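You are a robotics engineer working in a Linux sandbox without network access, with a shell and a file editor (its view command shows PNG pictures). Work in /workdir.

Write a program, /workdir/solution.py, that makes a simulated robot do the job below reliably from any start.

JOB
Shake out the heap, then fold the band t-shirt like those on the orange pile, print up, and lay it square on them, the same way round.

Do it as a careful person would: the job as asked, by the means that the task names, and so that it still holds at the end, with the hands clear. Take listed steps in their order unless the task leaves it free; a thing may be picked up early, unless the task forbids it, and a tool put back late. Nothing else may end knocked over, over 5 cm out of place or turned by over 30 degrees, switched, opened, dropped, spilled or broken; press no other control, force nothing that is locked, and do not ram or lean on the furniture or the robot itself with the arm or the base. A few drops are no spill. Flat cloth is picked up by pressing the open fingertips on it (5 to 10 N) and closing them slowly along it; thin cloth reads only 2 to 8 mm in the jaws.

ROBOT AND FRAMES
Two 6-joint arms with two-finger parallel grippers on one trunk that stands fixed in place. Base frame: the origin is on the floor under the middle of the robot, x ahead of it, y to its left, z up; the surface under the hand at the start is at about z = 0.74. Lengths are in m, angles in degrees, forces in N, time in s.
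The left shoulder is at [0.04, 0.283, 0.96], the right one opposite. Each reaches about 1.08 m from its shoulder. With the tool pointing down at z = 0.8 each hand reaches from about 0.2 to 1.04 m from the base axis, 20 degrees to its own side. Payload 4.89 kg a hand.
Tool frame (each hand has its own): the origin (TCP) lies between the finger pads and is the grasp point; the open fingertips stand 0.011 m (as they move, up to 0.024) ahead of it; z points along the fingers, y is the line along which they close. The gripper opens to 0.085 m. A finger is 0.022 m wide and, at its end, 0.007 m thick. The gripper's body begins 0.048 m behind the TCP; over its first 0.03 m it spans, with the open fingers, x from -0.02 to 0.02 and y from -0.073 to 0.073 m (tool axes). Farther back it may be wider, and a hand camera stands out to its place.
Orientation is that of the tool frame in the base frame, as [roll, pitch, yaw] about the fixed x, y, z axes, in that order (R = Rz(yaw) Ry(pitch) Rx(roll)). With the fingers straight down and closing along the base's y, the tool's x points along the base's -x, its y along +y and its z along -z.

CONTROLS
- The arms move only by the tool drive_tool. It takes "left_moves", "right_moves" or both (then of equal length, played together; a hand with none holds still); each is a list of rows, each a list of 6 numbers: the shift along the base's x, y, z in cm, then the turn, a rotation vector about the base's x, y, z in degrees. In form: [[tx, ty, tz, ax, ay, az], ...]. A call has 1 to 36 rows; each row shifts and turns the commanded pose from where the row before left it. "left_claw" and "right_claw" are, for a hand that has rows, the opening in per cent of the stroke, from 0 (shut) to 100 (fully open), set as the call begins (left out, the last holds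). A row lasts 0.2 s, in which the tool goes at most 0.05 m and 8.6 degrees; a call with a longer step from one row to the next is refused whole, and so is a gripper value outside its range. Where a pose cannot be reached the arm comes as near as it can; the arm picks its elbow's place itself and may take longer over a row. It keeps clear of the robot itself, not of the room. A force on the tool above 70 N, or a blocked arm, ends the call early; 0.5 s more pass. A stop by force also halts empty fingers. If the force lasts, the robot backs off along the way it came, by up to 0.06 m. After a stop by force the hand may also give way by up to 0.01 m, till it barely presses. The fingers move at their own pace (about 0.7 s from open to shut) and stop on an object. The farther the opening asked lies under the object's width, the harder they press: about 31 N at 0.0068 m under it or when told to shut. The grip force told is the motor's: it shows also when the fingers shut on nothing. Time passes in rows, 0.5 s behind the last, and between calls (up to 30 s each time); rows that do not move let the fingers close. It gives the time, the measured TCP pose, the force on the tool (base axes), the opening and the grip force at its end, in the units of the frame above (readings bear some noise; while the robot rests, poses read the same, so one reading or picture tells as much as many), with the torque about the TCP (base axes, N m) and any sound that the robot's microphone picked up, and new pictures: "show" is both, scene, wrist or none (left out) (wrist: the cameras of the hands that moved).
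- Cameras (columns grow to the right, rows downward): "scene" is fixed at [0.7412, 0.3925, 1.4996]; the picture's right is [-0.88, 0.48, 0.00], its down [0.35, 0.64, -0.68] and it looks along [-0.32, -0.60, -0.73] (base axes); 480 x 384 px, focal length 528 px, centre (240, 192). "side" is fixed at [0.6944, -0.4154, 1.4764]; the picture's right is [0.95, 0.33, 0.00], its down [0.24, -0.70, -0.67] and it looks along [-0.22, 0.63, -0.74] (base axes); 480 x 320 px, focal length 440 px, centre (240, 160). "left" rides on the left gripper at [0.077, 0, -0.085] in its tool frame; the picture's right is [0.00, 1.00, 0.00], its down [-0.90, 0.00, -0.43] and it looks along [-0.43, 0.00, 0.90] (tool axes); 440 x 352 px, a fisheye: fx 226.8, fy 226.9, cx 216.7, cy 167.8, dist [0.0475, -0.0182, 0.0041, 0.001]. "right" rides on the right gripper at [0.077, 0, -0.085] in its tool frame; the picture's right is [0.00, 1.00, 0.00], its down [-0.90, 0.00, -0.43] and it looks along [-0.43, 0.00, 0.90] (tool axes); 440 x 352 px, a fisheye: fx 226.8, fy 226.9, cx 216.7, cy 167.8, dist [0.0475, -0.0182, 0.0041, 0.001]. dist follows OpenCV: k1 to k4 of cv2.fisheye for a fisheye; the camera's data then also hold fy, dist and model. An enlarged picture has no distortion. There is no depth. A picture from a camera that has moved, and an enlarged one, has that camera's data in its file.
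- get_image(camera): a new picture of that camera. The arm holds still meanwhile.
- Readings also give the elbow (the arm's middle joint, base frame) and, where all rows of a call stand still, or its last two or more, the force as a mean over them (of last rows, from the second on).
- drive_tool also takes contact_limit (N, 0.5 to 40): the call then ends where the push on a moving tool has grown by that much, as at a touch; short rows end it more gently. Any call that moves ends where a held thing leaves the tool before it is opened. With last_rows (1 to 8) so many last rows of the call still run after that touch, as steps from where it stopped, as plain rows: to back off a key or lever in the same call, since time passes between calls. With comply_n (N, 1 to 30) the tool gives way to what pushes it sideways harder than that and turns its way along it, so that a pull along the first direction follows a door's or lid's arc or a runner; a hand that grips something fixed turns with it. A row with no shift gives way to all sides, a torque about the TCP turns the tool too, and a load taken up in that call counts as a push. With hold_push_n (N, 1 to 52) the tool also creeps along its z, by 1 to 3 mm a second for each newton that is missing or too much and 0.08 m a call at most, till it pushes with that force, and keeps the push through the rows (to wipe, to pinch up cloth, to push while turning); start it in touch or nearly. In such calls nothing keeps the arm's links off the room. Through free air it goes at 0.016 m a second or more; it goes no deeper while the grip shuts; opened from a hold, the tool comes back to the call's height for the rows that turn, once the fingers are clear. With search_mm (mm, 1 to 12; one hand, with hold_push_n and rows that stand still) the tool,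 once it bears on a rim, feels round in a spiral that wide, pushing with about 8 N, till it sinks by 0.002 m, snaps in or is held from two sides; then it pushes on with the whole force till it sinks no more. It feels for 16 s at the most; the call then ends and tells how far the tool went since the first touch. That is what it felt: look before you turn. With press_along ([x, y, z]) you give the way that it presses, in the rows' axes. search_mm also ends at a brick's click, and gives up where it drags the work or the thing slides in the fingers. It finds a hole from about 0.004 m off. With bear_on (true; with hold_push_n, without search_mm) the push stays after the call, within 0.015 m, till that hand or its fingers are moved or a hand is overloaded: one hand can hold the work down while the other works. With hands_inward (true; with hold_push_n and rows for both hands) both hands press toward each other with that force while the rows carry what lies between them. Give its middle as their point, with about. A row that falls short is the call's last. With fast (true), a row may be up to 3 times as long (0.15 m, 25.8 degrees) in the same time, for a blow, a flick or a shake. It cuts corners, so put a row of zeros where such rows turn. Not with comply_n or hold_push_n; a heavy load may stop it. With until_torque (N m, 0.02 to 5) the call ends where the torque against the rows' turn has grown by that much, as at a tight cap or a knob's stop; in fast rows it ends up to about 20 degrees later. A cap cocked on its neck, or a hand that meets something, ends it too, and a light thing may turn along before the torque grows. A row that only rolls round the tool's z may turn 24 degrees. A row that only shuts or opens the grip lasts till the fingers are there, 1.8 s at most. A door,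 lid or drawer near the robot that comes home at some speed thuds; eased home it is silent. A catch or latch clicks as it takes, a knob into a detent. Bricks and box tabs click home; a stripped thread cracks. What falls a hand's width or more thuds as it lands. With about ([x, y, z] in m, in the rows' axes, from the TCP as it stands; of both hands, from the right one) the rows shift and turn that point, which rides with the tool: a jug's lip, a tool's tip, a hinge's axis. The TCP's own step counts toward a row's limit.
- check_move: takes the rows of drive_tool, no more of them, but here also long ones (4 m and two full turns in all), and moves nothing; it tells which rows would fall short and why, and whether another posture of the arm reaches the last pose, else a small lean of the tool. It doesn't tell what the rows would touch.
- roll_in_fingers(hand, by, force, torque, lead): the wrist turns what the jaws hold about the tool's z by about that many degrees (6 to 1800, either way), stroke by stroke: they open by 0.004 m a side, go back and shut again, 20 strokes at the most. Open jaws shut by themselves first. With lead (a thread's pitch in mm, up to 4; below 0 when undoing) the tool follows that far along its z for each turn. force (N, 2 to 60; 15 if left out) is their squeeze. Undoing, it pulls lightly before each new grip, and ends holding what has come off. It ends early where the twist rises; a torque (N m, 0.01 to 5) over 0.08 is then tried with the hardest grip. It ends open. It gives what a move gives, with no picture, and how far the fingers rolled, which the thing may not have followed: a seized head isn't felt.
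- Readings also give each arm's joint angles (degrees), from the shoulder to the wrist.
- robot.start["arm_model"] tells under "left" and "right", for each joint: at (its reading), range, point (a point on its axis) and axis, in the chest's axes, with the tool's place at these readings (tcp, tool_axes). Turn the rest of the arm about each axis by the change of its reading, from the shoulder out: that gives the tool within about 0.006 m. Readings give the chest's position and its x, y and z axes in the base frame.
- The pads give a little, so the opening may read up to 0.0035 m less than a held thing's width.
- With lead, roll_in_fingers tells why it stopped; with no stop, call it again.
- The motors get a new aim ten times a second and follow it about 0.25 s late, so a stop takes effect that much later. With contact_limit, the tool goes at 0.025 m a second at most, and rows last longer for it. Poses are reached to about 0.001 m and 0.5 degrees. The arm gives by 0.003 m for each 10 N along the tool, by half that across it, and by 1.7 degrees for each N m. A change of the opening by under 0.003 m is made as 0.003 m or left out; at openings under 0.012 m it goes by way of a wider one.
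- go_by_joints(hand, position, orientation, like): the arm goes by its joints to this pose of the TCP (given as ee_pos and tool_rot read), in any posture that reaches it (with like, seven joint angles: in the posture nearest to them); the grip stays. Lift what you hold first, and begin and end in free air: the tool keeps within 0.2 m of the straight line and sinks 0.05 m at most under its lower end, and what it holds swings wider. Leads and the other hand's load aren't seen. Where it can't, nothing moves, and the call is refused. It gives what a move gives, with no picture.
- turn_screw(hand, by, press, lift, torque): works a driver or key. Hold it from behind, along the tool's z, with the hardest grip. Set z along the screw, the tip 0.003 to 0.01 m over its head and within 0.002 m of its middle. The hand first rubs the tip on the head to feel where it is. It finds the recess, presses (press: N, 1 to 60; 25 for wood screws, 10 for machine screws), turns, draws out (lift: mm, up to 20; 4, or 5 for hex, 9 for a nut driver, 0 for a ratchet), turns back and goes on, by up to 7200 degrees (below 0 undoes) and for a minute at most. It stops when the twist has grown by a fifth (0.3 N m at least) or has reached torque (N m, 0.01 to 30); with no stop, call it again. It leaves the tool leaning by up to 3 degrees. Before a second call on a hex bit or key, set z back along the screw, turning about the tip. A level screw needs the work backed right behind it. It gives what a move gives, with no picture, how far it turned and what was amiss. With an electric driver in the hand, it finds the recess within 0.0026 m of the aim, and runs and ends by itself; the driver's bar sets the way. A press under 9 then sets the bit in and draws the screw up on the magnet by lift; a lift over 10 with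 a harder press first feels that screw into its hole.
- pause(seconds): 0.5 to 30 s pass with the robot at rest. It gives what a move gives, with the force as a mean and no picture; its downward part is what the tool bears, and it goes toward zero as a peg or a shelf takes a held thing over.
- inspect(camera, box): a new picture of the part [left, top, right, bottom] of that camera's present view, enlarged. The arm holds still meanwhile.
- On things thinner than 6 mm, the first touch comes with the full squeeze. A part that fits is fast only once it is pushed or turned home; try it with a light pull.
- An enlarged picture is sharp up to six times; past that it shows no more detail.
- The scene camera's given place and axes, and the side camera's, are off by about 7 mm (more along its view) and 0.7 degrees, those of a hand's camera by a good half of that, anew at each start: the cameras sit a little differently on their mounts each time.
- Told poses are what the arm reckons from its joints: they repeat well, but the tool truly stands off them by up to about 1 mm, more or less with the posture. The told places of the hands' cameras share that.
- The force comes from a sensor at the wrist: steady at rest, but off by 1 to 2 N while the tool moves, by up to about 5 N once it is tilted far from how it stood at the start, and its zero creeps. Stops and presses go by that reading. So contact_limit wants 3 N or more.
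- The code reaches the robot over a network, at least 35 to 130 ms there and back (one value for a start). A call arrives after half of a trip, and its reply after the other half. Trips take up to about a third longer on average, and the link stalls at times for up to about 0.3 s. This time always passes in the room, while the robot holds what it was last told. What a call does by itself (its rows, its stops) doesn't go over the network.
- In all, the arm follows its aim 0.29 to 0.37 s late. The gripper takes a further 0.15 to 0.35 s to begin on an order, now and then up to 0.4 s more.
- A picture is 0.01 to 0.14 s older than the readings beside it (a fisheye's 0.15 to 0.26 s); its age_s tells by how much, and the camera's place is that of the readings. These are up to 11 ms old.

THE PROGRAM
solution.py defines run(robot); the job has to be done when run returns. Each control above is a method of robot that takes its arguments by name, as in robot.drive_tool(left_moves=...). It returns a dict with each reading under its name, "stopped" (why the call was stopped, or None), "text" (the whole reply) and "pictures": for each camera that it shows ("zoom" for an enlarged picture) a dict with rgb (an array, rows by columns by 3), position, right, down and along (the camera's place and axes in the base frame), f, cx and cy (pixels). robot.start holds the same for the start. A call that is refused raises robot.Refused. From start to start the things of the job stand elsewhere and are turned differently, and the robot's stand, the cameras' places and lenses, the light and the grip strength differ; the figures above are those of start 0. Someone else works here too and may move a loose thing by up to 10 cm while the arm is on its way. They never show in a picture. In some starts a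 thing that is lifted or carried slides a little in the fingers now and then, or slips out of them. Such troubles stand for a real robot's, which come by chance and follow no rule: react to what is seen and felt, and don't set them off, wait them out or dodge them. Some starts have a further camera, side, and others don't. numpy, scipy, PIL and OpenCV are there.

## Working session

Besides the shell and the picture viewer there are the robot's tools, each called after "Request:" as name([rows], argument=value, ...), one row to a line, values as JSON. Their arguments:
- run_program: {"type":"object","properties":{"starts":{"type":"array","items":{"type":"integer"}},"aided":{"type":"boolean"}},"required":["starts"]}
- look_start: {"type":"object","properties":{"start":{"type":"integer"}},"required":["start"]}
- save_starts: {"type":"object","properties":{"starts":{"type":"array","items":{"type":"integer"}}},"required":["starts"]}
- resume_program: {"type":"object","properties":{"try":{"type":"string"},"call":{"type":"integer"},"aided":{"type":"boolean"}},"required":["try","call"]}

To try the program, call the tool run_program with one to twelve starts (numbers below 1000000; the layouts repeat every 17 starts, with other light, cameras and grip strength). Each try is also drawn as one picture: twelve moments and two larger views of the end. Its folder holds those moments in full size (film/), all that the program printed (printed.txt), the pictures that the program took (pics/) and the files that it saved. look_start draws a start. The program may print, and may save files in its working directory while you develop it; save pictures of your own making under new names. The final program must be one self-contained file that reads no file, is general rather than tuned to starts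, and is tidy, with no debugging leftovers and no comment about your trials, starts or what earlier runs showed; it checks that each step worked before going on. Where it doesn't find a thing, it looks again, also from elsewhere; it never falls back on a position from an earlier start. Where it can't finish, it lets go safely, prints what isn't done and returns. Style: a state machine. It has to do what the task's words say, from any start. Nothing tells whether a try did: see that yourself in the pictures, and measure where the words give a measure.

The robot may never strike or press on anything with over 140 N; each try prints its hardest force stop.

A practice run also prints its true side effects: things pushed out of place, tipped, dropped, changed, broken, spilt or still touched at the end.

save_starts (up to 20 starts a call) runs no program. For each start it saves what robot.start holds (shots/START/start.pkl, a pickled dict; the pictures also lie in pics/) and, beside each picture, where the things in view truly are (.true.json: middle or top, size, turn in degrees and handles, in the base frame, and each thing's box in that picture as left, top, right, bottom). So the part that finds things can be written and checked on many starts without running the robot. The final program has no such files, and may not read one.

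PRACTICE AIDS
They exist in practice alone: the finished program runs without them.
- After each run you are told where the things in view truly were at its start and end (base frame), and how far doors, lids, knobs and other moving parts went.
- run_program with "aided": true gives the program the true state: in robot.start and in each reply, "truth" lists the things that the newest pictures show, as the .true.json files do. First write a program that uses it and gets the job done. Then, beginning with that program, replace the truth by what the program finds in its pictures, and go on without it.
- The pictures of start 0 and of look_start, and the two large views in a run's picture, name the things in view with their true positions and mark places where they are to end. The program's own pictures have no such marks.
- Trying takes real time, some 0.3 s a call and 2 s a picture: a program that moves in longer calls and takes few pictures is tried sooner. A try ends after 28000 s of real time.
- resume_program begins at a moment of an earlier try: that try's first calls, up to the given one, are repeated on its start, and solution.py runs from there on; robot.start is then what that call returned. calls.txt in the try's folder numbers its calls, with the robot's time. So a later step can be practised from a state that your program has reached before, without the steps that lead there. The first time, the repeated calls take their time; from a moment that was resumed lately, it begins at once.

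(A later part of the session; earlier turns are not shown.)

```bash
cd /workdir && sed -n 1,420p src/d_job.py
```

```text
# ---------------------------------------------------------------- the job

TIP_INSET = 0.045
SHOULDER_GRIP = 0.150
FAR_FOLD = 0.41
STRIP_LENGTH = 0.668
SLEEVE_ALLOWANCE = 0.012
ROLL = 0.13
COLLAR_GRIP = {'left': (0.018, 0.018, 0.03), 'right': (0.024, 0.013, 0.013)}
CLAMP_REACH = 0.88
DRAG_REACH = 0.99
DRAG_Z = 0.825
DRAG_SPEED = 0.15
SETTLE = 0.012
LET_CLAW = 30
LET_Z = 0.764
TABLE_FRONT = -0.25
GLIDE_Z = TABLE_Z - 0.007  # open fingers are 0.012 shorter than shut ones
PARK = np.array([0.45, -0.62, 1.12, 0., 0.])


def arc(start, end, rise, z_start, z_end):
    """Points of a flattened half circle from one place on the table to another."""
    radius = np.linalg.norm(end - start) / 2
    angles = np.radians([30, 60, 90, 120, 150, 168, 180])
    shares = (1 - np.cos(angles)) / 2
    return [np.r_[start + s * (end - start), z_start + s * (z_end - z_start) + rise * radius * math.sin(a)]
            for s, a in zip(shares, angles)]


def aside(point, way, z):
    """A pose of the right hand, drawn back from a point and tilted, which keeps it clear of the left arm."""
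    out = unit(point[:2] - BASE['right'][:2])
    return np.r_[point[:2] - way * out, z, heading(out) - 10, 30]


def shortening(height):
    """How much nearer the ends of the cloth come along the table when one of them is dragged at a height."""
    return 1.05 * height ** 1.55


class Job:
    """Each state is a method that does one step and gives the next state."""

    width = 0.268
    length = 0.345

    def __init__(self, robot):
        self.robot = robot
        self.arms = Arms(robot)
        self.table = self.work = self.pile = self.pack = None
        self.trail = []
        self.picture = self.view = self.outline = self.shirt = self.grip = None
        self.rounds = 0

    # -- helpers

    def see_shirt(self, picture, near, z=TABLE_Z + 0.005):
        self.picture, self.view = picture, View(picture, near, z=z)
        outlines = self.view.outlines(without=self.pile.corners(0.025))
        if not outlines:
            raise Trouble('the shirt is not in sight')
        self.outline = max(outlines, key=lambda o: cv2.pointPolygonTest(np.float32(o), tuple(map(float, near)), True))
        self.shirt = centroid(self.outline)

    def print_shows(self):
        return len(self.view.label(self.outline)) * CELL ** 2 > 0.0006

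    def look(self, point, height=1.3, z=TABLE_Z + 0.005):
        """Raise the empty hands, and look at the shirt with the right one and at the pile with the left one."""
        goals = {'left': look_pose('left', self.pile.origin, 1.17, self.work.angle),
                 'right': look_pose('right', point, height, self.work.angle)}
        paths = {}
        for hand, goal in goals.items():
            pose = self.arms.pose[hand]
            paths[hand] = [np.r_[pose[:2], max(pose[2], 0.9)], goal]
        pictures = self.arms.move(0.55, rest=1, claw=100, look=True, **paths)
        view = View(pictures['left'], self.pile.origin, 0.4, PILE_Z - 0.004)
        self.pile = find_pile(view, self.pile.origin, self.pack and self.pack.corners(0.015)) or self.pile
        self.see_shirt(pictures['right'], point, z)

    def tauten(self, most):
        """Part the hands till the cloth pulls. Gives their places along the table for a light tension."""
        arms, work = self.arms, self.work
        more = (most - arms.span()) / 2
        if more > 0:
            arms.move(contact_limit=3.5, **{hand: [arms.pose[hand][:2] + SIDE[hand] * more * work.left] for hand in HANDS})
        return [work.local(arms.pose[hand][:2])[1] - 0.007 * SIDE[hand] for hand in HANDS]

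    def pinch_end(self, points, angle, skew):
        """Pinch the corners of the cloth's end that faces `angle`, the left hand reaching past the right one."""
        poses = {'left': pinch_pose('left', points['left'], angle - 90, 0, TABLE_Z + 0.001),
                 'right': pinch_pose('right', points['right'], angle - 90 + skew, 30, TABLE_Z + 0.001)}
        self.arms.move(0.45, claw=PINCH_CLAW, left=[poses['left'] + 0.2 * RAISE], right=[aside(poses['right'], 0.17, 0.88)])
        self.arms.pinch(poses, self.view, self.shirt)
        return poses

    def withdraw(self, direction):
        """Loosen the fingers and stroke outward over the edge that they held, which flattens the pinched tuck."""
        arms = self.arms
        arms.release(*HANDS, claw=LET_CLAW)
        arms.move(0.12, **{hand: [arms.pose[hand][:3] + np.r_[along * direction, rise]
                                  for along, rise in ((0.024, 0), (0.045, 0.004), (0.05, 0.025))] for hand in HANDS})
        arms.move(0.5, left=[arms.pose['left'] + 0.1 * RAISE], right=[np.r_[aside(arms.pose['right'], 0.2, 0.87)[:3]]])

    def push_pile(self, goal, angle):
        """Slide the pile to a place with the open left hand, whose fingertips keep it turned to `angle`."""
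        arms, pile = self.arms, self.pile
        way = unit(goal - pile.origin)
        quarter = round(wrap(heading(way) - pile.angle) / 90)
        normal = toward(pile.angle + 90 * quarter)
        behind = ((pile.width if quarter % 2 else pile.length) / 2 + 0.011) / (way @ normal) * way
        yaw, tilt = angle + 90 * quarter, 6
        if normal @ (pile.origin - BASE['left'][:2]) < 0:
            yaw, tilt = yaw + 180, -tilt
        slip = 0.25 * left_of(normal) * (left_of(normal) @ (goal - pile.origin))
        start, end = pile.origin - behind - 0.04 * normal, goal - behind + slip
        arms.move(0.6, right=[np.r_[arms.pose['right'][:2] + 0.2 * unit(PARK[:2] - arms.pose['right'][:2]), max(arms.pose['right'][2], 0.95)], PARK])
        arms.move(0.55, claw=100, left=[np.r_[arms.pose['left'][:2], max(arms.pose['left'][2], 0.93)],
                                        np.r_[start, 0.9, wrap(yaw), tilt]])
        arms.move(left=[np.r_[start, 0.76], np.r_[start + 0.01 * normal, GLIDE_Z]])
        arms.move(0.1, left=[np.r_[point, GLIDE_Z] for point in (pile.origin - behind, end - 0.008 * way, end, end, end - 0.02 * normal)])
        pile.place(goal, angle)
        arms.move(0.5, left=[np.r_[end - 0.05 * normal, 0.92]])

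    def beside(self, pile, gap, height=0.):
        """The poses of the open hands next to the long sides of a pile."""
        across = self.pile.width / 2 + 0.011 + gap
        return {hand: pile.pose(0, across * SIDE[hand], GLIDE_Z + height, 90, -3 * SIDE[hand]) for hand in HANDS}

    def swing_pile(self, goal, angle):
        """Slide and turn the pile on the table between both hands."""
        arms, pile = self.arms, self.pile

        def approach():
            """The right hand goes in first and keeps low, as it passes under the left arm."""
            high, near, low = (self.beside(pile, *place) for place in ((0.04, 0.16), (0.035, 0.02), (0.025, 0)))
            return {'left': [high['left'], high['left'], high['left'], low['left']],
                    'right': [aside(near['right'], 0.2, 0.88), aside(near['right'], 0.07, 0.81), near['right'], low['right']]}

        arms.move(0.45, claw=100, **{hand: path[:1] for hand, path in approach().items()})
        arms.move(**{hand: path[1:] + [self.beside(pile, 0.006)[hand]] for hand, path in approach().items()})
        turn = wrap(angle - pile.angle)
        arms.squeeze_and_carry(pile.origin, goal - pile.origin, turn)
        pile.place(goal, pile.angle + turn)
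        arms.move(**{hand: path[::-1] for hand, path in approach().items()})

    def move_pile(self, means, goal, angle):
        self.trail.append((means, self.pile.origin, self.pile.angle))
        means(goal, angle)

    def return_pile(self):
        """Take the pile back along the way that it came."""
        while self.trail:
            means, goal, angle = self.trail.pop()
            means(goal, angle)

    # -- states

    def survey(self):
        """Find the heap, the pile and the table."""
        for left, right in (((0.55, 0.5), (0.66, -0.15)), ((0.75, 0.25), (0.55, -0.5)), ((0.45, 0.75), (0.75, 0.1))):
            places = {'left': np.array(left), 'right': np.array(right)}
            pictures = self.arms.move(0.55, rest=1, claw=100, look=True,
                                      **{hand: [look_pose(hand, places[hand], 1.3, 0)] for hand in HANDS})
            for hand in HANDS:
                self.pile = self.pile or find_pile(View(pictures[hand], places[hand], 0.7, PILE_Z - 0.004), places[hand])
            if self.pile is None:
                continue
            try:
                self.see_shirt(pictures['right'], places['right'])
            except Trouble:
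                continue
            self.work = Frame(self.shirt, self.pile.angle)
            self.look(self.shirt)
            self.table = find_table(self.view, self.outline, self.pile)
            if self.table:
                self.work = self.table
                return self.choose_tip
        raise Trouble('the heap, the pile or the table was not found')

    def assess(self):
        """Look at the shirt, and go on with the step that it is ready for."""
        self.pack = None
        self.look(self.shirt, 1.33)
        box = Box(self.outline, self.work.left)
        dbg('assess', round(box.angle, 1), round(box.length, 3), round(box.width, 3), round(box.fill, 3), self.print_shows(), zoom='right')
        square = abs(box.width - self.width) < 0.06 and box.fill > 0.8
        if self.print_shows():
            if square and abs(box.length - self.length) < 0.07:
                return self.fetch_pile
        elif square and 0.62 < box.length < 0.75:
            return self.fold_length
        else:
            neck, misfit = fit_shape(self.view, self.outline, WHOLE_SIDE)
            dbg('flat', round(misfit, 4), neck.angle, self.work.local(neck.origin).round(3))
            if misfit < 0.0125 and neck.ahead @ self.work.left > 0.9:
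                return self.fold_side
        return self.choose_tip

    def choose_tip(self):
        """Choose where to lift the shirt: at its left shoulder if that can be told, else where it sticks out most."""
        fits = {side: fit_shape(self.view, self.outline, UPPER_SIDE, side) for side in (1, -1)} if self.rounds else {}
        side = min(fits, key=lambda s: fits[s][1], default=None)
        if side and fits[side][1] < 0.008:
            neck = fits[side][0]
            wanted = -1 if self.print_shows() else 1
            point = neck.at(-0.11, 0.25 * side) if side == wanted else neck.at(-0.055, 0.095 * wanted)
            if self.view.sample(self.view.orange, point) and distance('left', point) < 1.02:
                self.grip = point, neck.angle + 90
                return self.lift
        reached = self.outline[distance('left', self.outline) < 1.02]
        if not len(reached):
            raise Trouble('the shirt is out of reach')
        tip = reached[np.argmax(np.linalg.norm(reached - self.shirt, axis=1))]
        inward = unit(self.shirt - tip)
        self.grip = tip + TIP_INSET * inward, heading(inward)
        return self.lift

    def lift(self):
        """Lift the shirt by one point till it hangs free, and lay out its lowest end as a tail."""
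        arms, work = self.arms, self.work
        self.rounds += 1
        point, yaw = self.grip
        azimuth = heading(point - BASE['left'][:2])
        arms.move(0.6, right=[PARK])
        arms.pinch({'left': pinch_pose('left', point, azimuth + wrap(2 * (yaw - azimuth)) / 2)}, self.view, self.shirt, True)
        start = work.local((0, 0))[1] - 0.06
        arms.move(0.45, rest=1, left=[np.r_[point, 1.0], work.pose(0.14, start, 1.55, -45)])
        pictures = arms.move(0.4, look=True, claw=100,
                             left=[work.pose(0.18, start + 0.12, 1.47, -55), work.pose(0.31, start + 0.6, 1.15, -90)],
                             right=[[0.5, -0.5, 1.15], work.pose(0.15, start + 0.02, 1.12, 90, -10)])
        self.see_shirt(pictures['right'], work.at(0.2, start + 0.25))
        return self.take_tail

    def take_tail(self):
        """Take the tail's tip, spread the shirt between the hands and lay it down."""
        arms, work = self.arms, self.work
        held = arms.pose['left']
        tip = self.outline[np.argmax(np.linalg.norm(self.outline - held[:2], axis=1) * (
            work.local(self.outline)[:, 1] < work.local(held[:2])[1] - 0.2))]
        inward = unit(held[:2] - tip)
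        arms.pinch({'right': pinch_pose('right', tip + 0.02 * inward, heading(inward))}, self.view, held[:2], True)
        half = (arms.span() + 0.05) / 2
        arms.move(0.4, left=[held + 0.05 * RAISE, work.pose(0.1, 0.12 + half, 1.28, -90)],
                  right=[arms.pose['right'] + 0.16 * RAISE, work.pose(0.1, 0.12 - half, 1.28, 90)])
        left, right = self.tauten(0.86)
        arms.move(0.35, left=[work.pose(*p, -90) for p in ((0.05, left, 1.2), (0.3, left, 1.0), (0.36, left - 0.07, 0.82))],
                  right=[work.pose(*p, 90) for p in ((0.05, right, 1.2), (0.32, right, 0.96), (0.43, right + 0.05, 0.78))])
        arms.release('left')
        return self.find_shoulder

    def find_shoulder(self):
        """Go on if a shoulder lies free and the hem corner below it is held; else lift the shirt by another point."""
        arms, work = self.arms, self.work
        point = work.at(0.22, 0.15)
        pictures = arms.move(0.55, rest=1, claw=100, look=True, left=[
            np.r_[arms.pose['left'][:2] + 0.04 * work.left, 0.95], look_pose('left', point, 1.17, work.angle - 20)])
        self.see_shirt(pictures['left'], point)
        fits = {side: fit_shape(self.view, self.outline, UPPER_SIDE, side) for side in (1, -1)}
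        side = min(fits, key=lambda s: fits[s][1])
        neck, misfit = fits[side]
        held = arms.pose['right'][:2]
        dbg('diag', side, round(misfit, 4), self.print_shows(), neck.angle, neck.local(held).round(3))
        if misfit < 0.008 and side == 1 and np.linalg.norm(neck.local(held) - HEM) < 0.22:
            reach = edge(neck.local(self.outline), 1, SHOULDER_GRIP, 1)
            self.grip = neck.at(reach - 0.016, SHOULDER_GRIP), wrap(neck.angle + 170)
            return self.shake
        if misfit < 0.006:
            self.grip = neck.at(-0.11, 0.25 * side), neck.angle + 90
        else:
            tip = extreme(self.outline, work.left) if self.rounds % 2 else held
            near = self.outline[abs(np.linalg.norm(self.outline - tip, axis=1) - 0.08) < 0.02]
            self.grip = (near.mean(axis=0) if len(near) else tip), work.angle + 90
        arms.release('right')
        arms.move(0.5, right=[arms.pose['right'] + 0.15 * RAISE])
        return self.lift

    def shake(self):
        """Hold the shirt by a shoulder and the hem, shake it and lay it print down with that side folded in."""
        arms, work = self.arms, self.work
        arms.pinch({'left': pinch_pose('left', *self.grip)}, self.view, self.shirt, True)
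        half = min(arms.span(), 0.57) / 2
        high = {'left': 1.29, 'right': 1.37}
        arms.move(0.4, **{hand: [np.r_[arms.pose[hand][:2], 0.96],
                                 work.pose(0.05, SIDE[hand] * half, high[hand], -90 * SIDE[hand])] for hand in HANDS})
        along = dict(zip(HANDS, self.tauten(0.65)))

        def path(hand, *places):
            return [np.r_[work.at(ahead, along[hand]), z] for ahead, z in places]

        arms.move(0.65, rest=2, **{hand: path(hand, *((a, high[hand]) for a in (0.15, 0, 0.15, 0, -0.19))) for hand in HANDS})
        far = FAR_FOLD
        arms.move(0.3, left=path('left', (-0.16, 1.25), (far - 0.04, 0.80), (far, 0.76), (far, 0.752)),
                  right=path('right', (-0.16, 1.33), (far - 0.01, 0.86), (far + 0.045, 0.81), (far + 0.01, 0.825),
                             (far - 0.05, 0.80), (far - 0.08, 0.757)))
        arms.release(*HANDS)
        self.shirt = work.at(0.15, 0.03)
        return self.assess

    def fold_side(self):
        """Fold the near side over, by the cuff and the hem corner."""
        arms, work = self.arms, self.work
        neck = fit_shape(self.view, self.outline, UPPER_SIDE + [(-0.45, 0.25)])[0]
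        shape = neck.local(self.outline)
        far = edge_line(shape, np.linspace(-0.08, -0.6, 14), -1)
        dbg('far', far(-0.08).round(3), far(-0.6).round(3))
        grips = {'left': extreme(shape, (0.1, 1)) - (0.008, 0.016),
                 'right': extreme(shape, (-1, 1)) + (0.02, -0.016)}
        grips['right'][1] -= max(0., 0.032 - self.table.local(neck.world(grips['right']))[0])
        width = {'left': self.width + SLEEVE_ALLOWANCE, 'right': self.width - 0.006}
        yaws = {'left': neck.angle - 180, 'right': neck.angle}
        arms.pinch({hand: pinch_pose(hand, neck.world(grips[hand]), yaws[hand]) for hand in HANDS}, self.view, self.shirt)
        pull = max(0.02, work.local(neck.at(-0.6, far(-0.6) + self.width))[0] - 0.05)
        paths = {}
        for hand, (along, across) in grips.items():
            start = neck.at(along, across + pull)
            end = neck.at(along, 2 * (far(along) + width[hand]) - across + pull)
            paths[hand] = [np.r_[neck.at(along, across + 0.01), 0.755], np.r_[start, 0.76]] + arc(start, end, 0.8, 0.76, 0.758)
        arms.move(0.3, **paths)
        arms.release(*HANDS)
        self.shirt = neck.at(-0.34, pull)
        return self.assess

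    def fold_length(self):
        """Roll the collar half over the hem half, so that the print comes on top and the sleeves stay inside."""
        arms = self.arms
        self.see_shirt(self.picture, self.shirt, TABLE_Z + 0.01)
        box = Box(self.outline, self.work.left)
        shape = box.local(self.outline)
        top = shape[:, 0].max()
        near, far = (edge_line(shape, np.linspace(top - 0.07, top - 0.62, 14), sign) for sign in (1, -1))
        middle = (near + far) / 2
        strip = Frame(box.at(top, middle(top)), box.angle + math.degrees(middle[1]))
        shape = strip.local(self.outline)
        dbg('widths', [(edge(shape, 0, s, 1) - edge(shape, 0, s, -1)).round(3).item() for s in (-0.06, -0.1, -0.2, -0.3, -0.4, -0.5, -0.6)])
        starts, ends = {}, {}
        for hand in HANDS:
            inset, bite, further = COLLAR_GRIP[hand]
            across = edge(shape, 0, -0.07, -SIDE[hand]) + inset * SIDE[hand]
            along = edge(shape, 1, across, 1) - bite
            starts[hand] = strip.at(along, across)
            ends[hand] = strip.at(-STRIP_LENGTH - further - along, across - 0.003 * SIDE[hand])

        # The strip is first drawn along itself, so far that the left hand can finish the fold.
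        steps = np.arange(0.03, 0.45, 0.01)
        least, enough = (next((s for s in steps if distance('left', ends['left'] + s * strip.ahead) < reach), steps[-1])
                         for reach in (1.015, 1.005))
        room = max([0.] + [s for s in steps if distance('right', starts['right'] + s * strip.ahead) < 1.04])
        shift = np.clip(room, least, enough)
        lead = min(shift, room)
        height = next(h for h in np.arange(0.12, 0.6, 0.01) if shortening(h) - shortening(0.12) >= shift - lead)
        dbg('shift', round(shift, 3), 'lead', round(lead, 3), 'height', round(height, 2), 'strip', strip.origin.round(3), round(strip.angle, 1))
        poses = self.pinch_end(starts, strip.angle, 30)
        paths = {}
        for hand in HANDS:
            start, end = Frame(starts[hand], strip.angle), Frame(ends[hand] + shift * strip.ahead, strip.angle)
            paths[hand] = [np.r_[start.at(0, 0), 0.76], np.r_[start.at(0.3 * lead, 0), TABLE_Z + 0.8 * height],
                           np.r_[start.at(lead, 0), TABLE_Z + height], np.r_[start.at(lead - height, 0), TABLE_Z + ROLL],
                           np.r_[end.at(0.2, 0), TABLE_Z + ROLL, poses[hand][3] - 18 * (hand == 'left')], np.r_[end.at(0.04, 0), TABLE_Z + 0.055],
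                           np.r_[end.at(0, 0), LET_Z]]
        arms.move(**paths)
        self.withdraw(-strip.ahead)
        self.shirt = strip.at(shift - 1.5 * self.length, 0)
        return self.assess

    def measure_pack(self):
        self.see_shirt(self.picture, self.shirt, TABLE_Z + 0.018)
        label = self.view.label(self.outline)
        self.pack = pack = Box(self.outline, -self.work.left)
        dbg('pack', round(pack.angle, 1), round(pack.length, 3), round(pack.width, 3), round(pack.fill, 3), (pack.local(label).mean(0) + (pack.length / 2, 0)).round(3), round(len(label) * CELL ** 2, 4))
        return pack.local(label).mean(axis=0)[0] + pack.length / 2

    def fetch_pile(self):
        """Bring the pile in line with the folded shirt, with its collar end next to the fold."""
        self.measure_pack()
        pile, pack = self.pile, self.pack
        rim = np.vstack([np.linspace(a, b, 20) for a, b in zip(pack.corners(), np.roll(pack.corners(), 1, axis=0))])

        def cost(shift):
            moved = Frame(pile.world(shift), pile.angle)
            poses = self.beside(moved, 0)
            gap = np.max(abs(moved.local(rim)) - (pile.length / 2, pile.width / 2), axis=1).min()
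            overhang = TABLE_FRONT + 0.14 - self.table.local(moved.origin)[0]
            return (100 * (np.any(shift) and (gap < 0.07 or overhang > 0)) + np.linalg.norm(shift) + abs(shift).min()
                    + 30 * max(0, distance('right', poses['right']) - CLAMP_REACH) + 30 * max(0, 0.05 - clearance(poses)))

        shifts = [size * toward(angle + slant) for size in np.arange(0.04, 0.4, 0.02)
                  for angle in (-90, 180) for slant in (0, -12, 12, -24, 24)]
        shift = min([np.zeros(2)] + shifts, key=cost)
        places = [Frame(pack.at(-pack.length / 2, 0) - travel * toward(pack.angle + slant), pack.angle + 0.82 * slant)
                  for slant in range(0, 61, 4) for travel in np.arange(0.38, 0.55, 0.005)]
        places = [Frame(end.at(pile.length / 2, 0), end.angle) for end in places]
        place = next((place for place in places if np.linalg.norm(rim - place.origin, axis=1).min() > 0.24
                      and distance('right', place.at(0.02 - pile.length / 2, -0.11)) < DRAG_REACH), None)
        if place is None:
            raise Trouble('there is no place where both hands reach over the pile')
        dbg('pile', pile.origin.round(3), round(pile.angle, 1), round(pile.length, 3), round(pile.width, 3), 'shift', shift.round(2), round(cost(shift), 3),
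            'place', place.origin.round(3), round(place.angle, 1))
        if np.any(shift):
            self.move_pile(self.push_pile, pile.world(shift), pile.angle)
        self.move_pile(self.swing_pile, place.origin, place.angle)
        return self.carry

    def carry(self):
        """Draw the folded shirt by its fold over the pile."""
        arms, pile = self.arms, self.pile
        point = (pile.origin + self.pack.origin) / 2
        picture = arms.move(0.5, rest=1, look=True, left=[look_pose('left', point, 1.2, pile.angle + 90)],
                            right=[aside(point, 0.3, 0.9)])['left']
        self.pile = pile = find_pile(View(picture, pile.origin, 0.4, PILE_Z - 0.004), pile.origin, self.pack.corners(0.015)) or pile
        self.picture = picture
        self.measure_pack()
        pack = self.pack
        dbg('pile', pile.origin.round(3), round(pile.angle, 1), round(pile.length, 3), round(pile.width, 3), zoom='left')
        shape = pack.local(self.outline)
        grips = {}
        for hand in HANDS:
            across = edge(shape, 0, 0.05 - pack.length / 2, SIDE[hand]) - 0.03 * SIDE[hand]
            grips[hand] = edge(shape, 1, across, -1) + 0.014, across
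```

```bash
cd /workdir && sed -n 421,900p src/d_job.py; cat dev/hook.py dev/var.py dev/build.sh
```

```text
        poses = self.pinch_end({hand: pack.world(grips[hand]) for hand in HANDS}, pack.angle + 180, 45)
        turn = wrap(pile.angle - pack.angle)
        back = np.array([pack.length / 2, 0])
        start, goal = pack.world(-back), pile.world((SETTLE, 0) - back)
        paths = {hand: [] for hand in HANDS}
        for share, turned, z in ((0, 0, 0.765), (0.06, 0.1, DRAG_Z - 0.015), (0.15, 0.28, DRAG_Z), (0.4, 0.6, DRAG_Z),
                                 (0.85, 0.95, DRAG_Z), (1, 1, PILE_Z + LET_Z - TABLE_Z)):
            bar = Frame(start + share * (goal - start), pack.angle + turned * turn)
            for hand in HANDS:
                grip = poses[hand][3:] + share ** 2 * np.array([15, 6]) * (hand == 'right') + (turned * turn, 0)
                paths[hand].append(np.r_[bar.world(grips[hand] + back), z, grip])
        arms.move(DRAG_SPEED, **paths)
        self.withdraw(-pile.ahead)
        return self.check

    def check(self):
        pile = self.pile
        self.arms.move(0.5, rest=1, claw=100, look=True, left=[look_pose('left', pile.origin, 1.17, pile.angle + 90)],
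                       right=[aside(pile.origin, 0.42, 0.9)])
        dbg('laid', pile.origin.round(3), round(pile.angle, 1), zoom='left')
        return self.tidy

    def tidy(self):
        """Put the pile back in its place, and look at the result."""
        self.return_pile()
        pile = self.pile
        self.arms.move(0.6, right=[PARK])
        pictures = self.arms.move(0.55, rest=1, claw=100, look=True, left=[look_pose('left', pile.origin, 1.17, pile.angle)])
        view = View(pictures['left'], pile.origin, 0.4, PILE_Z + 0.01)
        outline = view.outlines()[0]
        shape = pile.local(outline)
        label = pile.local(view.label(outline))
        dbg('final', shape.min(0).round(3), shape.max(0).round(3), label.mean(0).round(3), round(len(label) * CELL ** 2, 4), pile.origin.round(3), round(pile.angle, 1), zoom='left', say=True)
        return None

    def recover(self):
        """Set down what is held, put the pile back, and begin again from how the shirt lies."""
        arms, work = self.arms, self.work
        if len(arms.holding) == 1 and arms.pose[min(arms.holding)][2] > 0.9:
            hand, = arms.holding
            other = HANDS[1 - HANDS.index(hand)]
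            arms.move(0.5, **{other: [arms.pose[other] + 0.1 * RAISE, [0.45, 0.62 * SIDE[other], 1.2]]})
            arms.move(0.4, **{hand: [np.r_[work.at(0.15, -0.15 * SIDE[hand]), 1.5], np.r_[work.at(0.25, 0.2 * SIDE[hand]), 0.85]]})
        arms.release(*HANDS)
        self.return_pile()
        self.shirt = work.at(0.2, 0.)
        return self.assess


def run(robot):
    job = Job(robot)
    state = job.survey
    troubles = 0
    while state:
        try:
            state = state()
        except Trouble as trouble:
            dbg('TROUBLE', state.__name__, trouble, say=True)
            troubles += 1
            state = job.recover if troubles < 3 else None
        if job.rounds >= 2 and state == job.lift:
            break




# ---- development hooks
import time
LOG=open('log.txt','w'); DEV={}
LAY={0:0.2172,1:-0.0494,2:0.1049,3:0.1436,4:0.1371,5:0.0835,6:0.1151,7:0.3316,8:0.3356,9:0.1293,10:0.4488,11:0.1902,12:0.4494,13:0.2977,14:0.1028,15:0.2201,16:0.1841}
def log(*a): print(*a,file=LOG,flush=True)
def dbg(*a,zoom=None,say=False,scene=False):
    log('   *',*a)
    if say: print(*a)
    if scene: DEV['robot'].get_image(camera='scene')
    if zoom: DEV['robot'].inspect(camera=zoom,box=[70,0,370,220])
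class Spy:
    def __init__(s,r): s.r=r; s.start=r.start; s.Refused=r.Refused; s.n=0; s.clock=r.start['clock']
    def __getattr__(s,name):
        def call(**kw):
            import sys
            t=time.time(); r=getattr(s.r,name)(**kw); s.n+=1; f=sys._getframe(1); tags=[]
            while f and f.f_code.co_name not in ('run','_run'):
                if f.f_code.co_name not in ('drive','move'): tags.append(f.f_code.co_name)
                f=f.f_back
            o=f"[{s.n}] {'/'.join(tags[::-1])}"
            if name=='drive_tool':
                o+=f" n{len(kw.get('left_moves') or kw.get('right_moves'))} clk {r['clock']} (+{r['clock']-s.clock:.1f}) real {time.time()-t:.0f}"; s.clock=r['clock']
                if r['stopped']: o+=' STOP '+r['stopped'][:120]
                for h in HANDS:
                    if h+'_moves' in kw: o+=f" | {h[0]} {r[h+'_ee_pos']} F{r[h+'_ft_force']} op {r[h+'_opening']} ff {r[h+'_finger_force']}"+(f" J{r[h+'_joint angles']}" if r['stopped'] and h+'_joint angles' in r else '')
            else: o+=' '+name
            if name in ('drive_tool','check_move'): o+=' '+' '.join(l for l in r['text'].split('\n') if not l.startswith(('clock','left_','right_','chest','stopped')) and 'joints allow' not in l)
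            for x in r.get('truth',[]) if r.get('pictures') else []:
                if 'pile' in x['name'] or 'folded' in x['name']: o+='\n      P '+str({a:b for a,b in x.items() if a not in ('box',)})
                if x['name']=='band t-shirt': o+='\n      T '+str({a:b for a,b in x.items() if a not in ('name','box')})
            log(o); return r
        return call
_changed=changed
def changed(*a):
    v=_changed(*a); log('   * changed',round(float(v),3)); return v
_drive=Arms.drive
def drive(s,rows,claw=None,**o):
    import sys
    if sys._getframe(2).f_code.co_name in('fold_length','carry') and len(s.holding)==2 and not o.get('fast'):
        try:
            r=s.robot.check_move(**{h+'_moves':rows[h] for h in rows})
        except Exception as e: log('check_move',e)
    return _drive(s,rows,claw,**o)
Arms.drive=drive
_run=run
def run(robot):
    y=robot.start['left_ee_pos'][1]; k=min(LAY,key=lambda k:abs(LAY[k]-y))
    globals().update(VAR.get(k,{})); log('layout',k,VAR.get(k)); DEV['robot']=Spy(robot)
    _run(DEV['robot'])
def V(z,sp,l,r): return dict(DRAG_Z=z,DRAG_SPEED=sp,COLLAR_GRIP={'left':l,'right':r})
A=((0.018,0.018,0.03),(0.024,0.013,0.013)); B=((0.026,0.024,0.03),(0.024,0.014,0.006))
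VAR={0:V(.81,.15,*A),2:V(.825,.15,*B),3:V(.85,.15,*A),4:V(.81,.24,*B),5:V(.825,.24,*A),6:V(.85,.24,*B),
7:V(.825,.15,*A),8:V(.81,.15,*B),9:V(.85,.15,*B),10:V(.825,.24,*B),12:V(.81,.24,*A),15:V(.825,.15,*A)}
cd /workdir; cat src/a_geo.py src/b_see.py src/c_arm.py src/d_job.py dev/hook.py dev/var.py > solution.py
```

```bash
cd /workdir && ls runs | tail -30 && for s in 9 15; do echo == $s; grep -n -A40 'fetch_pile' runs/016_start$s/log.txt | cut -c1-420 | head -40; done
```

```text
013_start8
013_start9
014_start0
014_start11
014_start12
014_start15
014_start3
014_start4
014_start5
014_start9
015_start0
015_start11
015_start12
015_start15
015_start3
015_start4
015_start5
015_start9
016_start0
016_start10
016_start12
016_start15
016_start2
016_start3
016_start4
016_start5
016_start6
016_start7
016_start8
016_start9
== 9
99:[48] fetch_pile/move_pile/push_pile n5 clk 113.8 (+2.1) real 2 | r [0.4498, -0.6209, 1.1431] F[0.2, -0.5, -0.2] op 0.0851 ff 0.1 
100:[49] fetch_pile/move_pile/push_pile n6 clk 115.7 (+1.9) real 2 | l [0.4024, 0.756, 0.9243] F[0.1, -0.4, 0.2] op 0.0847 ff 0.0 
101:[50] fetch_pile/move_pile/push_pile n4 clk 117.2 (+1.5) real 1 | l [0.4055, 0.7463, 0.7568] F[0.2, -0.2, 0.3] op 0.0847 ff 0.1 
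102:[51] fetch_pile/move_pile/push_pile n11 clk 120.2 (+3.0) real 3 | l [0.4442, 0.6222, 0.7568] F[0.0, -1.1, -0.3] op 0.0847 ff 0.1 
103:[52] fetch_pile/move_pile/push_pile n2 clk 121.4 (+1.2) real 2 | l [0.4353, 0.651, 0.9438] F[-0.1, -0.6, -0.3] op 0.0847 ff 0.0 
104:[53] fetch_pile/move_pile/swing_pile n9 clk 123.9 (+2.5) real 2 | l [0.4389, 0.6406, 0.9162] F[0.4, -0.4, -0.3] op 0.0847 ff 0.1 | r [0.4262, 0.1078, 0.9053] F[0.8, 1.2, -0.6] op 0.0851 ff 0.0 
105:[54] fetch_pile/move_pile/swing_pile n18 clk 128.2 (+4.3) real 4 | l [0.4487, 0.6077, 0.7562] F[0.2, 0.0, -0.3] op 0.0847 ff 0.0 | r [0.5415, 0.3071, 0.7569] F[0.4, -0.8, -0.3] op 0.0851 ff 0.1 
106:[55] fetch_pile/move_pile/swing_pile/squeeze_and_carry n30 clk 134.9 (+6.7) real 15 | l [0.8426, 0.1937, 0.7561] F[0.2, 0.2, -0.2] op 0.0847 ff 0.0 | r [0.5388, 0.2496, 0.7571] F[-1.4, 1.3, 0.4] op 0.0851 ff 0.2 
107:[56] fetch_pile/move_pile/swing_pile n16 clk 137.4 (+2.5) real 3 | l [0.8805, 0.2055, 0.9167] F[0.2, 0.4, -0.5] op 0.0847 ff 0.1 | r [0.4851, 0.2121, 0.8017] F[0.6, 1.0, -0.9] op 0.0851 ff 0.0 right hand out of reach, approached as far as the arm can: row 9 (row 9: the arm would meet the other arm; short by 0.014 m and 8.0 degrees)
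108:   * TROUBLE fetch_pile a move ended early
109-[57] recover/release/claws n1 clk 138.9 (+1.5) real 2 | l [0.8812, 0.2061, 0.9166] F[0.0, 0.4, -0.2] op 0.0469 ff 0.0 | r [0.485, 0.2122, 0.8018] F[0.8, 0.7, -0.9] op 0.0473 ff 0.1 
110-[58] recover/return_pile/swing_pile n4 clk 140.5 (+1.6) real 2 | l [0.8812, 0.2061, 0.9166] F[-0.1, 0.0, -0.7] op 0.0847 ff 0.1 | r [0.485, 0.2122, 0.8018] F[0.6, 0.8, -0.9] op 0.0851 ff 0.0 right hand out of reach, approached as far as the arm can: row 1 (row 1: the arm would meet the other arm; short by 0.036 m and 16.0 degrees)
111-[59] recover/return_pile/swing_pile n9 clk 141.4 (+0.9) real 1 | l [0.8812, 0.2061, 0.9166] F[-0.1, 0.1, -0.4] op 0.0847 ff 0.1 | r [0.485, 0.2122, 0.8018] F[0.7, 0.8, -0.7] op 0.0851 ff 0.1 right hand out of reach, approached as far as the arm can: row 1 (row 1: the arm would meet the other arm; short by 0.012 m and 8.0 degrees)
112-   * TROUBLE recover a move ended early
113-[60] recover/release/claws n1 clk 142.9 (+1.5) real 1 | l [0.8812, 0.2061, 0.9166] F[-0.3, 0.2, -0.4] op 0.0469 ff 0.1 | r [0.485, 0.2122, 0.8018] F[1.0, 0.8, -0.2] op 0.0473 ff 0.1 
114-[61] recover/return_pile/push_pile n10 clk 143.9 (+1.0) real 2 | r [0.485, 0.2122, 0.8018] F[0.9, 0.6, -0.7] op 0.0473 ff 0.0 right hand out of reach, approached as far as the arm can: row 1 (row 1: the arm would meet the other arm; short by 0.047 m and 16.0 degrees)
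115-[62] recover/return_pile/push_pile n26 clk 144.8 (+0.9) real 2 | r [0.485, 0.2122, 0.8018] F[0.9, 0.8, -0.6] op 0.0473 ff 0.1 right hand out of reach, approached as far as the arm can: row 1 (row 1: the arm would meet the other arm; short by 0.012 m and 7.0 degrees)
116-   * TROUBLE recover a move ended early
== 15
95:[45] fetch_pile/move_pile/push_pile n6 clk 105.6 (+2.4) real 2 | r [0.4502, -0.6199, 1.1439] F[-0.1, 0.3, 0.4] op 0.0852 ff 0.1 
96:[46] fetch_pile/move_pile/push_pile n6 clk 107.6 (+2.0) real 2 | l [0.4155, 0.7586, 0.9243] F[0.3, 0.1, 0.0] op 0.0848 ff 0.1 
97:[47] fetch_pile/move_pile/push_pile n4 clk 109.1 (+1.5) real 2 | l [0.4195, 0.7487, 0.7578] F[-0.2, 0.5, 0.2] op 0.0848 ff 0.1 
98:[48] fetch_pile/move_pile/push_pile n12 clk 112.3 (+3.2) real 6 | l [0.4651, 0.6068, 0.7576] F[0.1, -0.1, -0.1] op 0.0848 ff 0.1 
99:[49] fetch_pile/move_pile/push_pile n2 clk 113.4 (+1.1) real 1 | l [0.4553, 0.635, 0.9437] F[-0.5, 0.6, -0.6] op 0.0848 ff 0.1 
100:[50] fetch_pile/move_pile/swing_pile n9 clk 116.0 (+2.6) real 3 | l [0.4593, 0.6242, 0.9163] F[0.2, 0.1, 0.3] op 0.0848 ff 0.1 | r [0.4475, 0.0983, 0.9061] F[0.2, 0.4, 1.5] op 0.0852 ff 0.0 
101:[51] fetch_pile/move_pile/swing_pile n18 clk 120.4 (+4.4) real 5 | l [0.4697, 0.5916, 0.756] F[-0.3, 0.3, 0.2] op 0.0848 ff 0.1 | r [0.5671, 0.2921, 0.7568] F[0.2, -1.7, 1.1] op 0.0852 ff 0.1 
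102:[52] fetch_pile/move_pile/swing_pile/squeeze_and_carry n30 clk 127.1 (+6.7) real 16 | l [0.8413, 0.2189, 0.7568] F[7.6, 1.5, -0.9] op 0.0852 ff 1.0 | r [0.5336, 0.2763, 0.7555] F[-8.6, -2.5, 0.6] op 0.0852 ff 0.2 
103:[53] fetch_pile/move_pile/swing_pile n17 clk 131.3 (+4.2) real 5 | l [0.8767, 0.2301, 0.9165] F[-0.5, 0.1, -0.1] op 0.0848 ff 0.0 | r [0.3895, 0.0859, 0.9063] F[0.6, 0.9, 0.8] op 0.0852 ff 0.1 
104-[54] carry n6 clk 133.3 (+2.0) real 4 | l [0.6483, 0.0424, 1.2231] F[-0.4, 0.3, -0.4] op 0.0848 ff 0.0 | r [0.4222, -0.1448, 0.9263] F[0.0, 0.2, 0.6] op 0.0852 ff 0.2 
105-      T {'centre': [0.663, -0.154, 0.754], 'corners': [[0.498, -0.295, 0.749], [0.771, -0.339, 0.746], [0.812, -0.025, 0.759], [0.534, 0.011, 0.757]], 'top_z': 0.789, 'own_corners': [[0.682, -0.312, 0.744], [0.614, -0.283, 0.75], [0.669, -0.179, 0.745], [0.644, -0.146, 0.758]], 'lies_open': 0.28, 'neck': [0.636, -0.324, 0.742]}
106-   * pack -97.7 0.334 0.296 0.922 [ 0.147 -0.001] 0.0093
107-   * pile [0.688 0.238] -99.2 0.358 0.28
108-[55] carry/dbg inspect
109-      T {'centre': [0.663, -0.154, 0.754], 'corners': [[0.498, -0.295, 0.749], [0.771, -0.339, 0.746], [0.812, -0.025, 0.759], [0.534, 0.011, 0.757]], 'top_z': 0.789, 'own_corners': [[0.682, -0.312, 0.744], [0.614, -0.283, 0.75], [0.669, -0.179, 0.745], [0.644, -0.146, 0.758]], 'lies_open': 0.28, 'neck': [0.636, -0.324, 0.742]}
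110-[56] carry/pinch_end n4 clk 134.9 (+1.6) real 2 | l [0.7916, -0.0367, 0.9639] F[-0.6, 0.1, -0.7] op 0.0467 ff 0.1 | r [0.4245, -0.118, 0.9066] F[0.5, -0.2, 1.2] op 0.0473 ff 0.0 
111-[57] carry/pinch_end/pinch n2 clk 136.3 (+1.4) real 4 | l [0.7941, -0.0364, 0.8336] F[-0.5, -0.1, 0.5] op 0.0467 ff 0.0 | r [0.5532, -0.0104, 0.837] F[0.3, -0.1, 1.5] op 0.0473 ff 0.0 
112-      T {'centre': [0.663, -0.154, 0.754], 'corners': [[0.498, -0.295, 0.749], [0.771, -0.339, 0.746], [0.812, -0.025, 0.759], [0.534, 0.011, 0.757]], 'top_z': 0.789, 'own_corners': [[0.682, -0.312, 0.744], [0.614, -0.283, 0.75], [0.669, -0.179, 0.745], [0.644, -0.146, 0.758]], 'lies_open': 0.28, 'neck': [0.636, -0.324, 0.742]}
113-      P {'name': 'folded band t-shirt', 'centre': [0.687, 0.24, 0.769], 'size': [0.286, 0.372, 0.02], 'yaw': 171.0, 'tilt': 0, 'foot_top_z': [0.76, 0.779]}
114-      P {'name': 'folded band t-shirt', 'centre': [0.681, 0.227, 0.749], 'size': [0.286, 0.372, 0.02], 'yaw': 169.0, 'tilt': 0, 'foot_top_z': [0.736, 0.762]}
115-   * changed 0.01
116-   * changed 0.021
117-[58] carry/pinch_end/pinch n4 clk 137.8 (+1.5) real 22 | l [0.7951, -0.0374, 0.7705] F[-1.7, -1.6, 11.5] op 0.0488 ff 2.8 | r [0.5538, -0.0106, 0.7703] F[0.8, 0.6, 10.5] op 0.0479 ff 1.6 
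118-[59] carry/pinch_end/pinch/claws n1 clk 140.6 (+2.8) real 64 | l [0.7953, -0.0374, 0.7738] F[-0.3, -1.6, 15.6] op 0.0088 ff 15.4 | r [0.5546, -0.0114, 0.7725] F[2.7, -1.0, 14.7] op 0.008 ff 20.4 
119-[60] carry check_move every row is in reach
120-[61] carry n18 clk 145.0 (+4.4) real 106 | l [0.8262, 0.3512, 0.8268] F[-1.6, -0.7, 0.4] op 0.0053 ff 21.1 | r [0.5863, 0.3796, 0.828] F[1.3, -0.8, 1.1] op 0.0077 ff 19.5 
121-[62] carry/withdraw/release/claws n1 clk 146.6 (+1.6) real 26 | l [0.8262, 0.3512, 0.8269] F[-0.4, 0.0, 0.3] op 0.026 ff 0.1 | r [0.5862, 0.3796, 0.8278] F[0.5, 0.4, 1.1] op 0.0257 ff 0.0 
122-[63] carry/withdraw n3 clk 148.9 (+2.3) real 29 | l [0.8345, 0.4004, 0.8517] F[-0.2, 0.0, -0.4] op 0.026 ff 0.0 | r [0.5947, 0.4296, 0.8529] F[1.1, 0.7, 0.9] op 0.0257 ff 0.1 
123-[64] carry/withdraw n3 clk 150.4 (+1.5) real 1 | l [0.8344, 0.3997, 0.9517] F[-0.4, 0.5, -0.3] op 0.026 ff 0.0 | r [0.4884, 0.2598, 0.8946] F[0.5, 1.7, 1.3] op 0.0257 ff 0.1 
124-[65] check n5 clk 152.3 (+1.9) real 4 | l [0.6754, 0.2394, 1.1931] F[-0.7, 0.2, -0.1] op 0.0848 ff 0.1 | r [0.3888, -0.0716, 0.925] F[0.9, 0.6, 1.4] op 0.0852 ff 0.1 
125-      T {'centre': [0.685, 0.25, 0.791], 'corners': [[0.516, 0.119, 0.786], [0.789, 0.069, 0.789], [0.843, 0.377, 0.798], [0.576, 0.416, 0.813]], 'top_z': 0.817, 'own_corners': [[0.688, 0.086, 0.789], [0.622, 0.111, 0.788], [0.688, 0.207, 0.785], [0.665, 0.256, 0.793]], 'lies_open': 0.28, 'neck': [0.648, 0.082, 0.784]}
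126-      P {'name': 'folded band t-shirt', 'centre': [0.687, 0.24, 0.769], 'size': [0.286, 0.372, 0.02], 'yaw': 171.0, 'tilt': 0, 'foot_top_z': [0.76, 0.779]}
127-      P {'name': 'folded band t-shirt', 'centre': [0.681, 0.227, 0.749], 'size': [0.286, 0.372, 0.02], 'yaw': 169.0, 'tilt': 0, 'foot_top_z': [0.736, 0.762]}
128-   * laid [0.688 0.238] -99.2
129-[66] check/dbg inspect
130-      T {'centre': [0.685, 0.25, 0.791], 'corners': [[0.516, 0.119, 0.786], [0.789, 0.069, 0.789], [0.843, 0.377, 0.798], [0.576, 0.416, 0.813]], 'top_z': 0.817, 'own_corners': [[0.688, 0.086, 0.789], [0.622, 0.111, 0.788], [0.688, 0.207, 0.785], [0.665, 0.256, 0.793]], 'lies_open': 0.28, 'neck': [0.648, 0.082, 0.784]}
131-      P {'name': 'folded band t-shirt', 'centre': [0.687, 0.24, 0.769], 'size': [0.286, 0.372, 0.02], 'yaw': 171.0, 'tilt': 0, 'foot_top_z': [0.76, 0.779]}
132-      P {'name': 'folded band t-shirt', 'centre': [0.681, 0.227, 0.749], 'size': [0.286, 0.372, 0.02], 'yaw': 169.0, 'tilt': 0, 'foot_top_z': [0.736, 0.762]}
133-[67] tidy/return_pile/swing_pile n4 clk 154.8 (+2.5) real 2 | l [0.8778, 0.2067, 0.9182] F[-0.9, -0.1, 0.1] op 0.0848 ff 0.1 | r [0.3885, 0.0913, 0.905] F[0.6, 0.2, 1.2] op 0.0852 ff 0.1 
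134-[68] tidy/return_pile/swing_pile n17 clk 157.9 (+3.1) real 3 | l [0.8778, 0.2068, 0.9173] F[-0.6, 0.1, -0.1] op 0.0848 ff 0.1 | r [0.4685, 0.2183, 0.8216] F[0.1, -0.2, 1.2] op 0.0852 ff 0.0 right hand out of reach, approached as far as the arm can: row 7 (row 7: the arm would meet the other arm; short by 0.013 m and 8.0 degrees)
```

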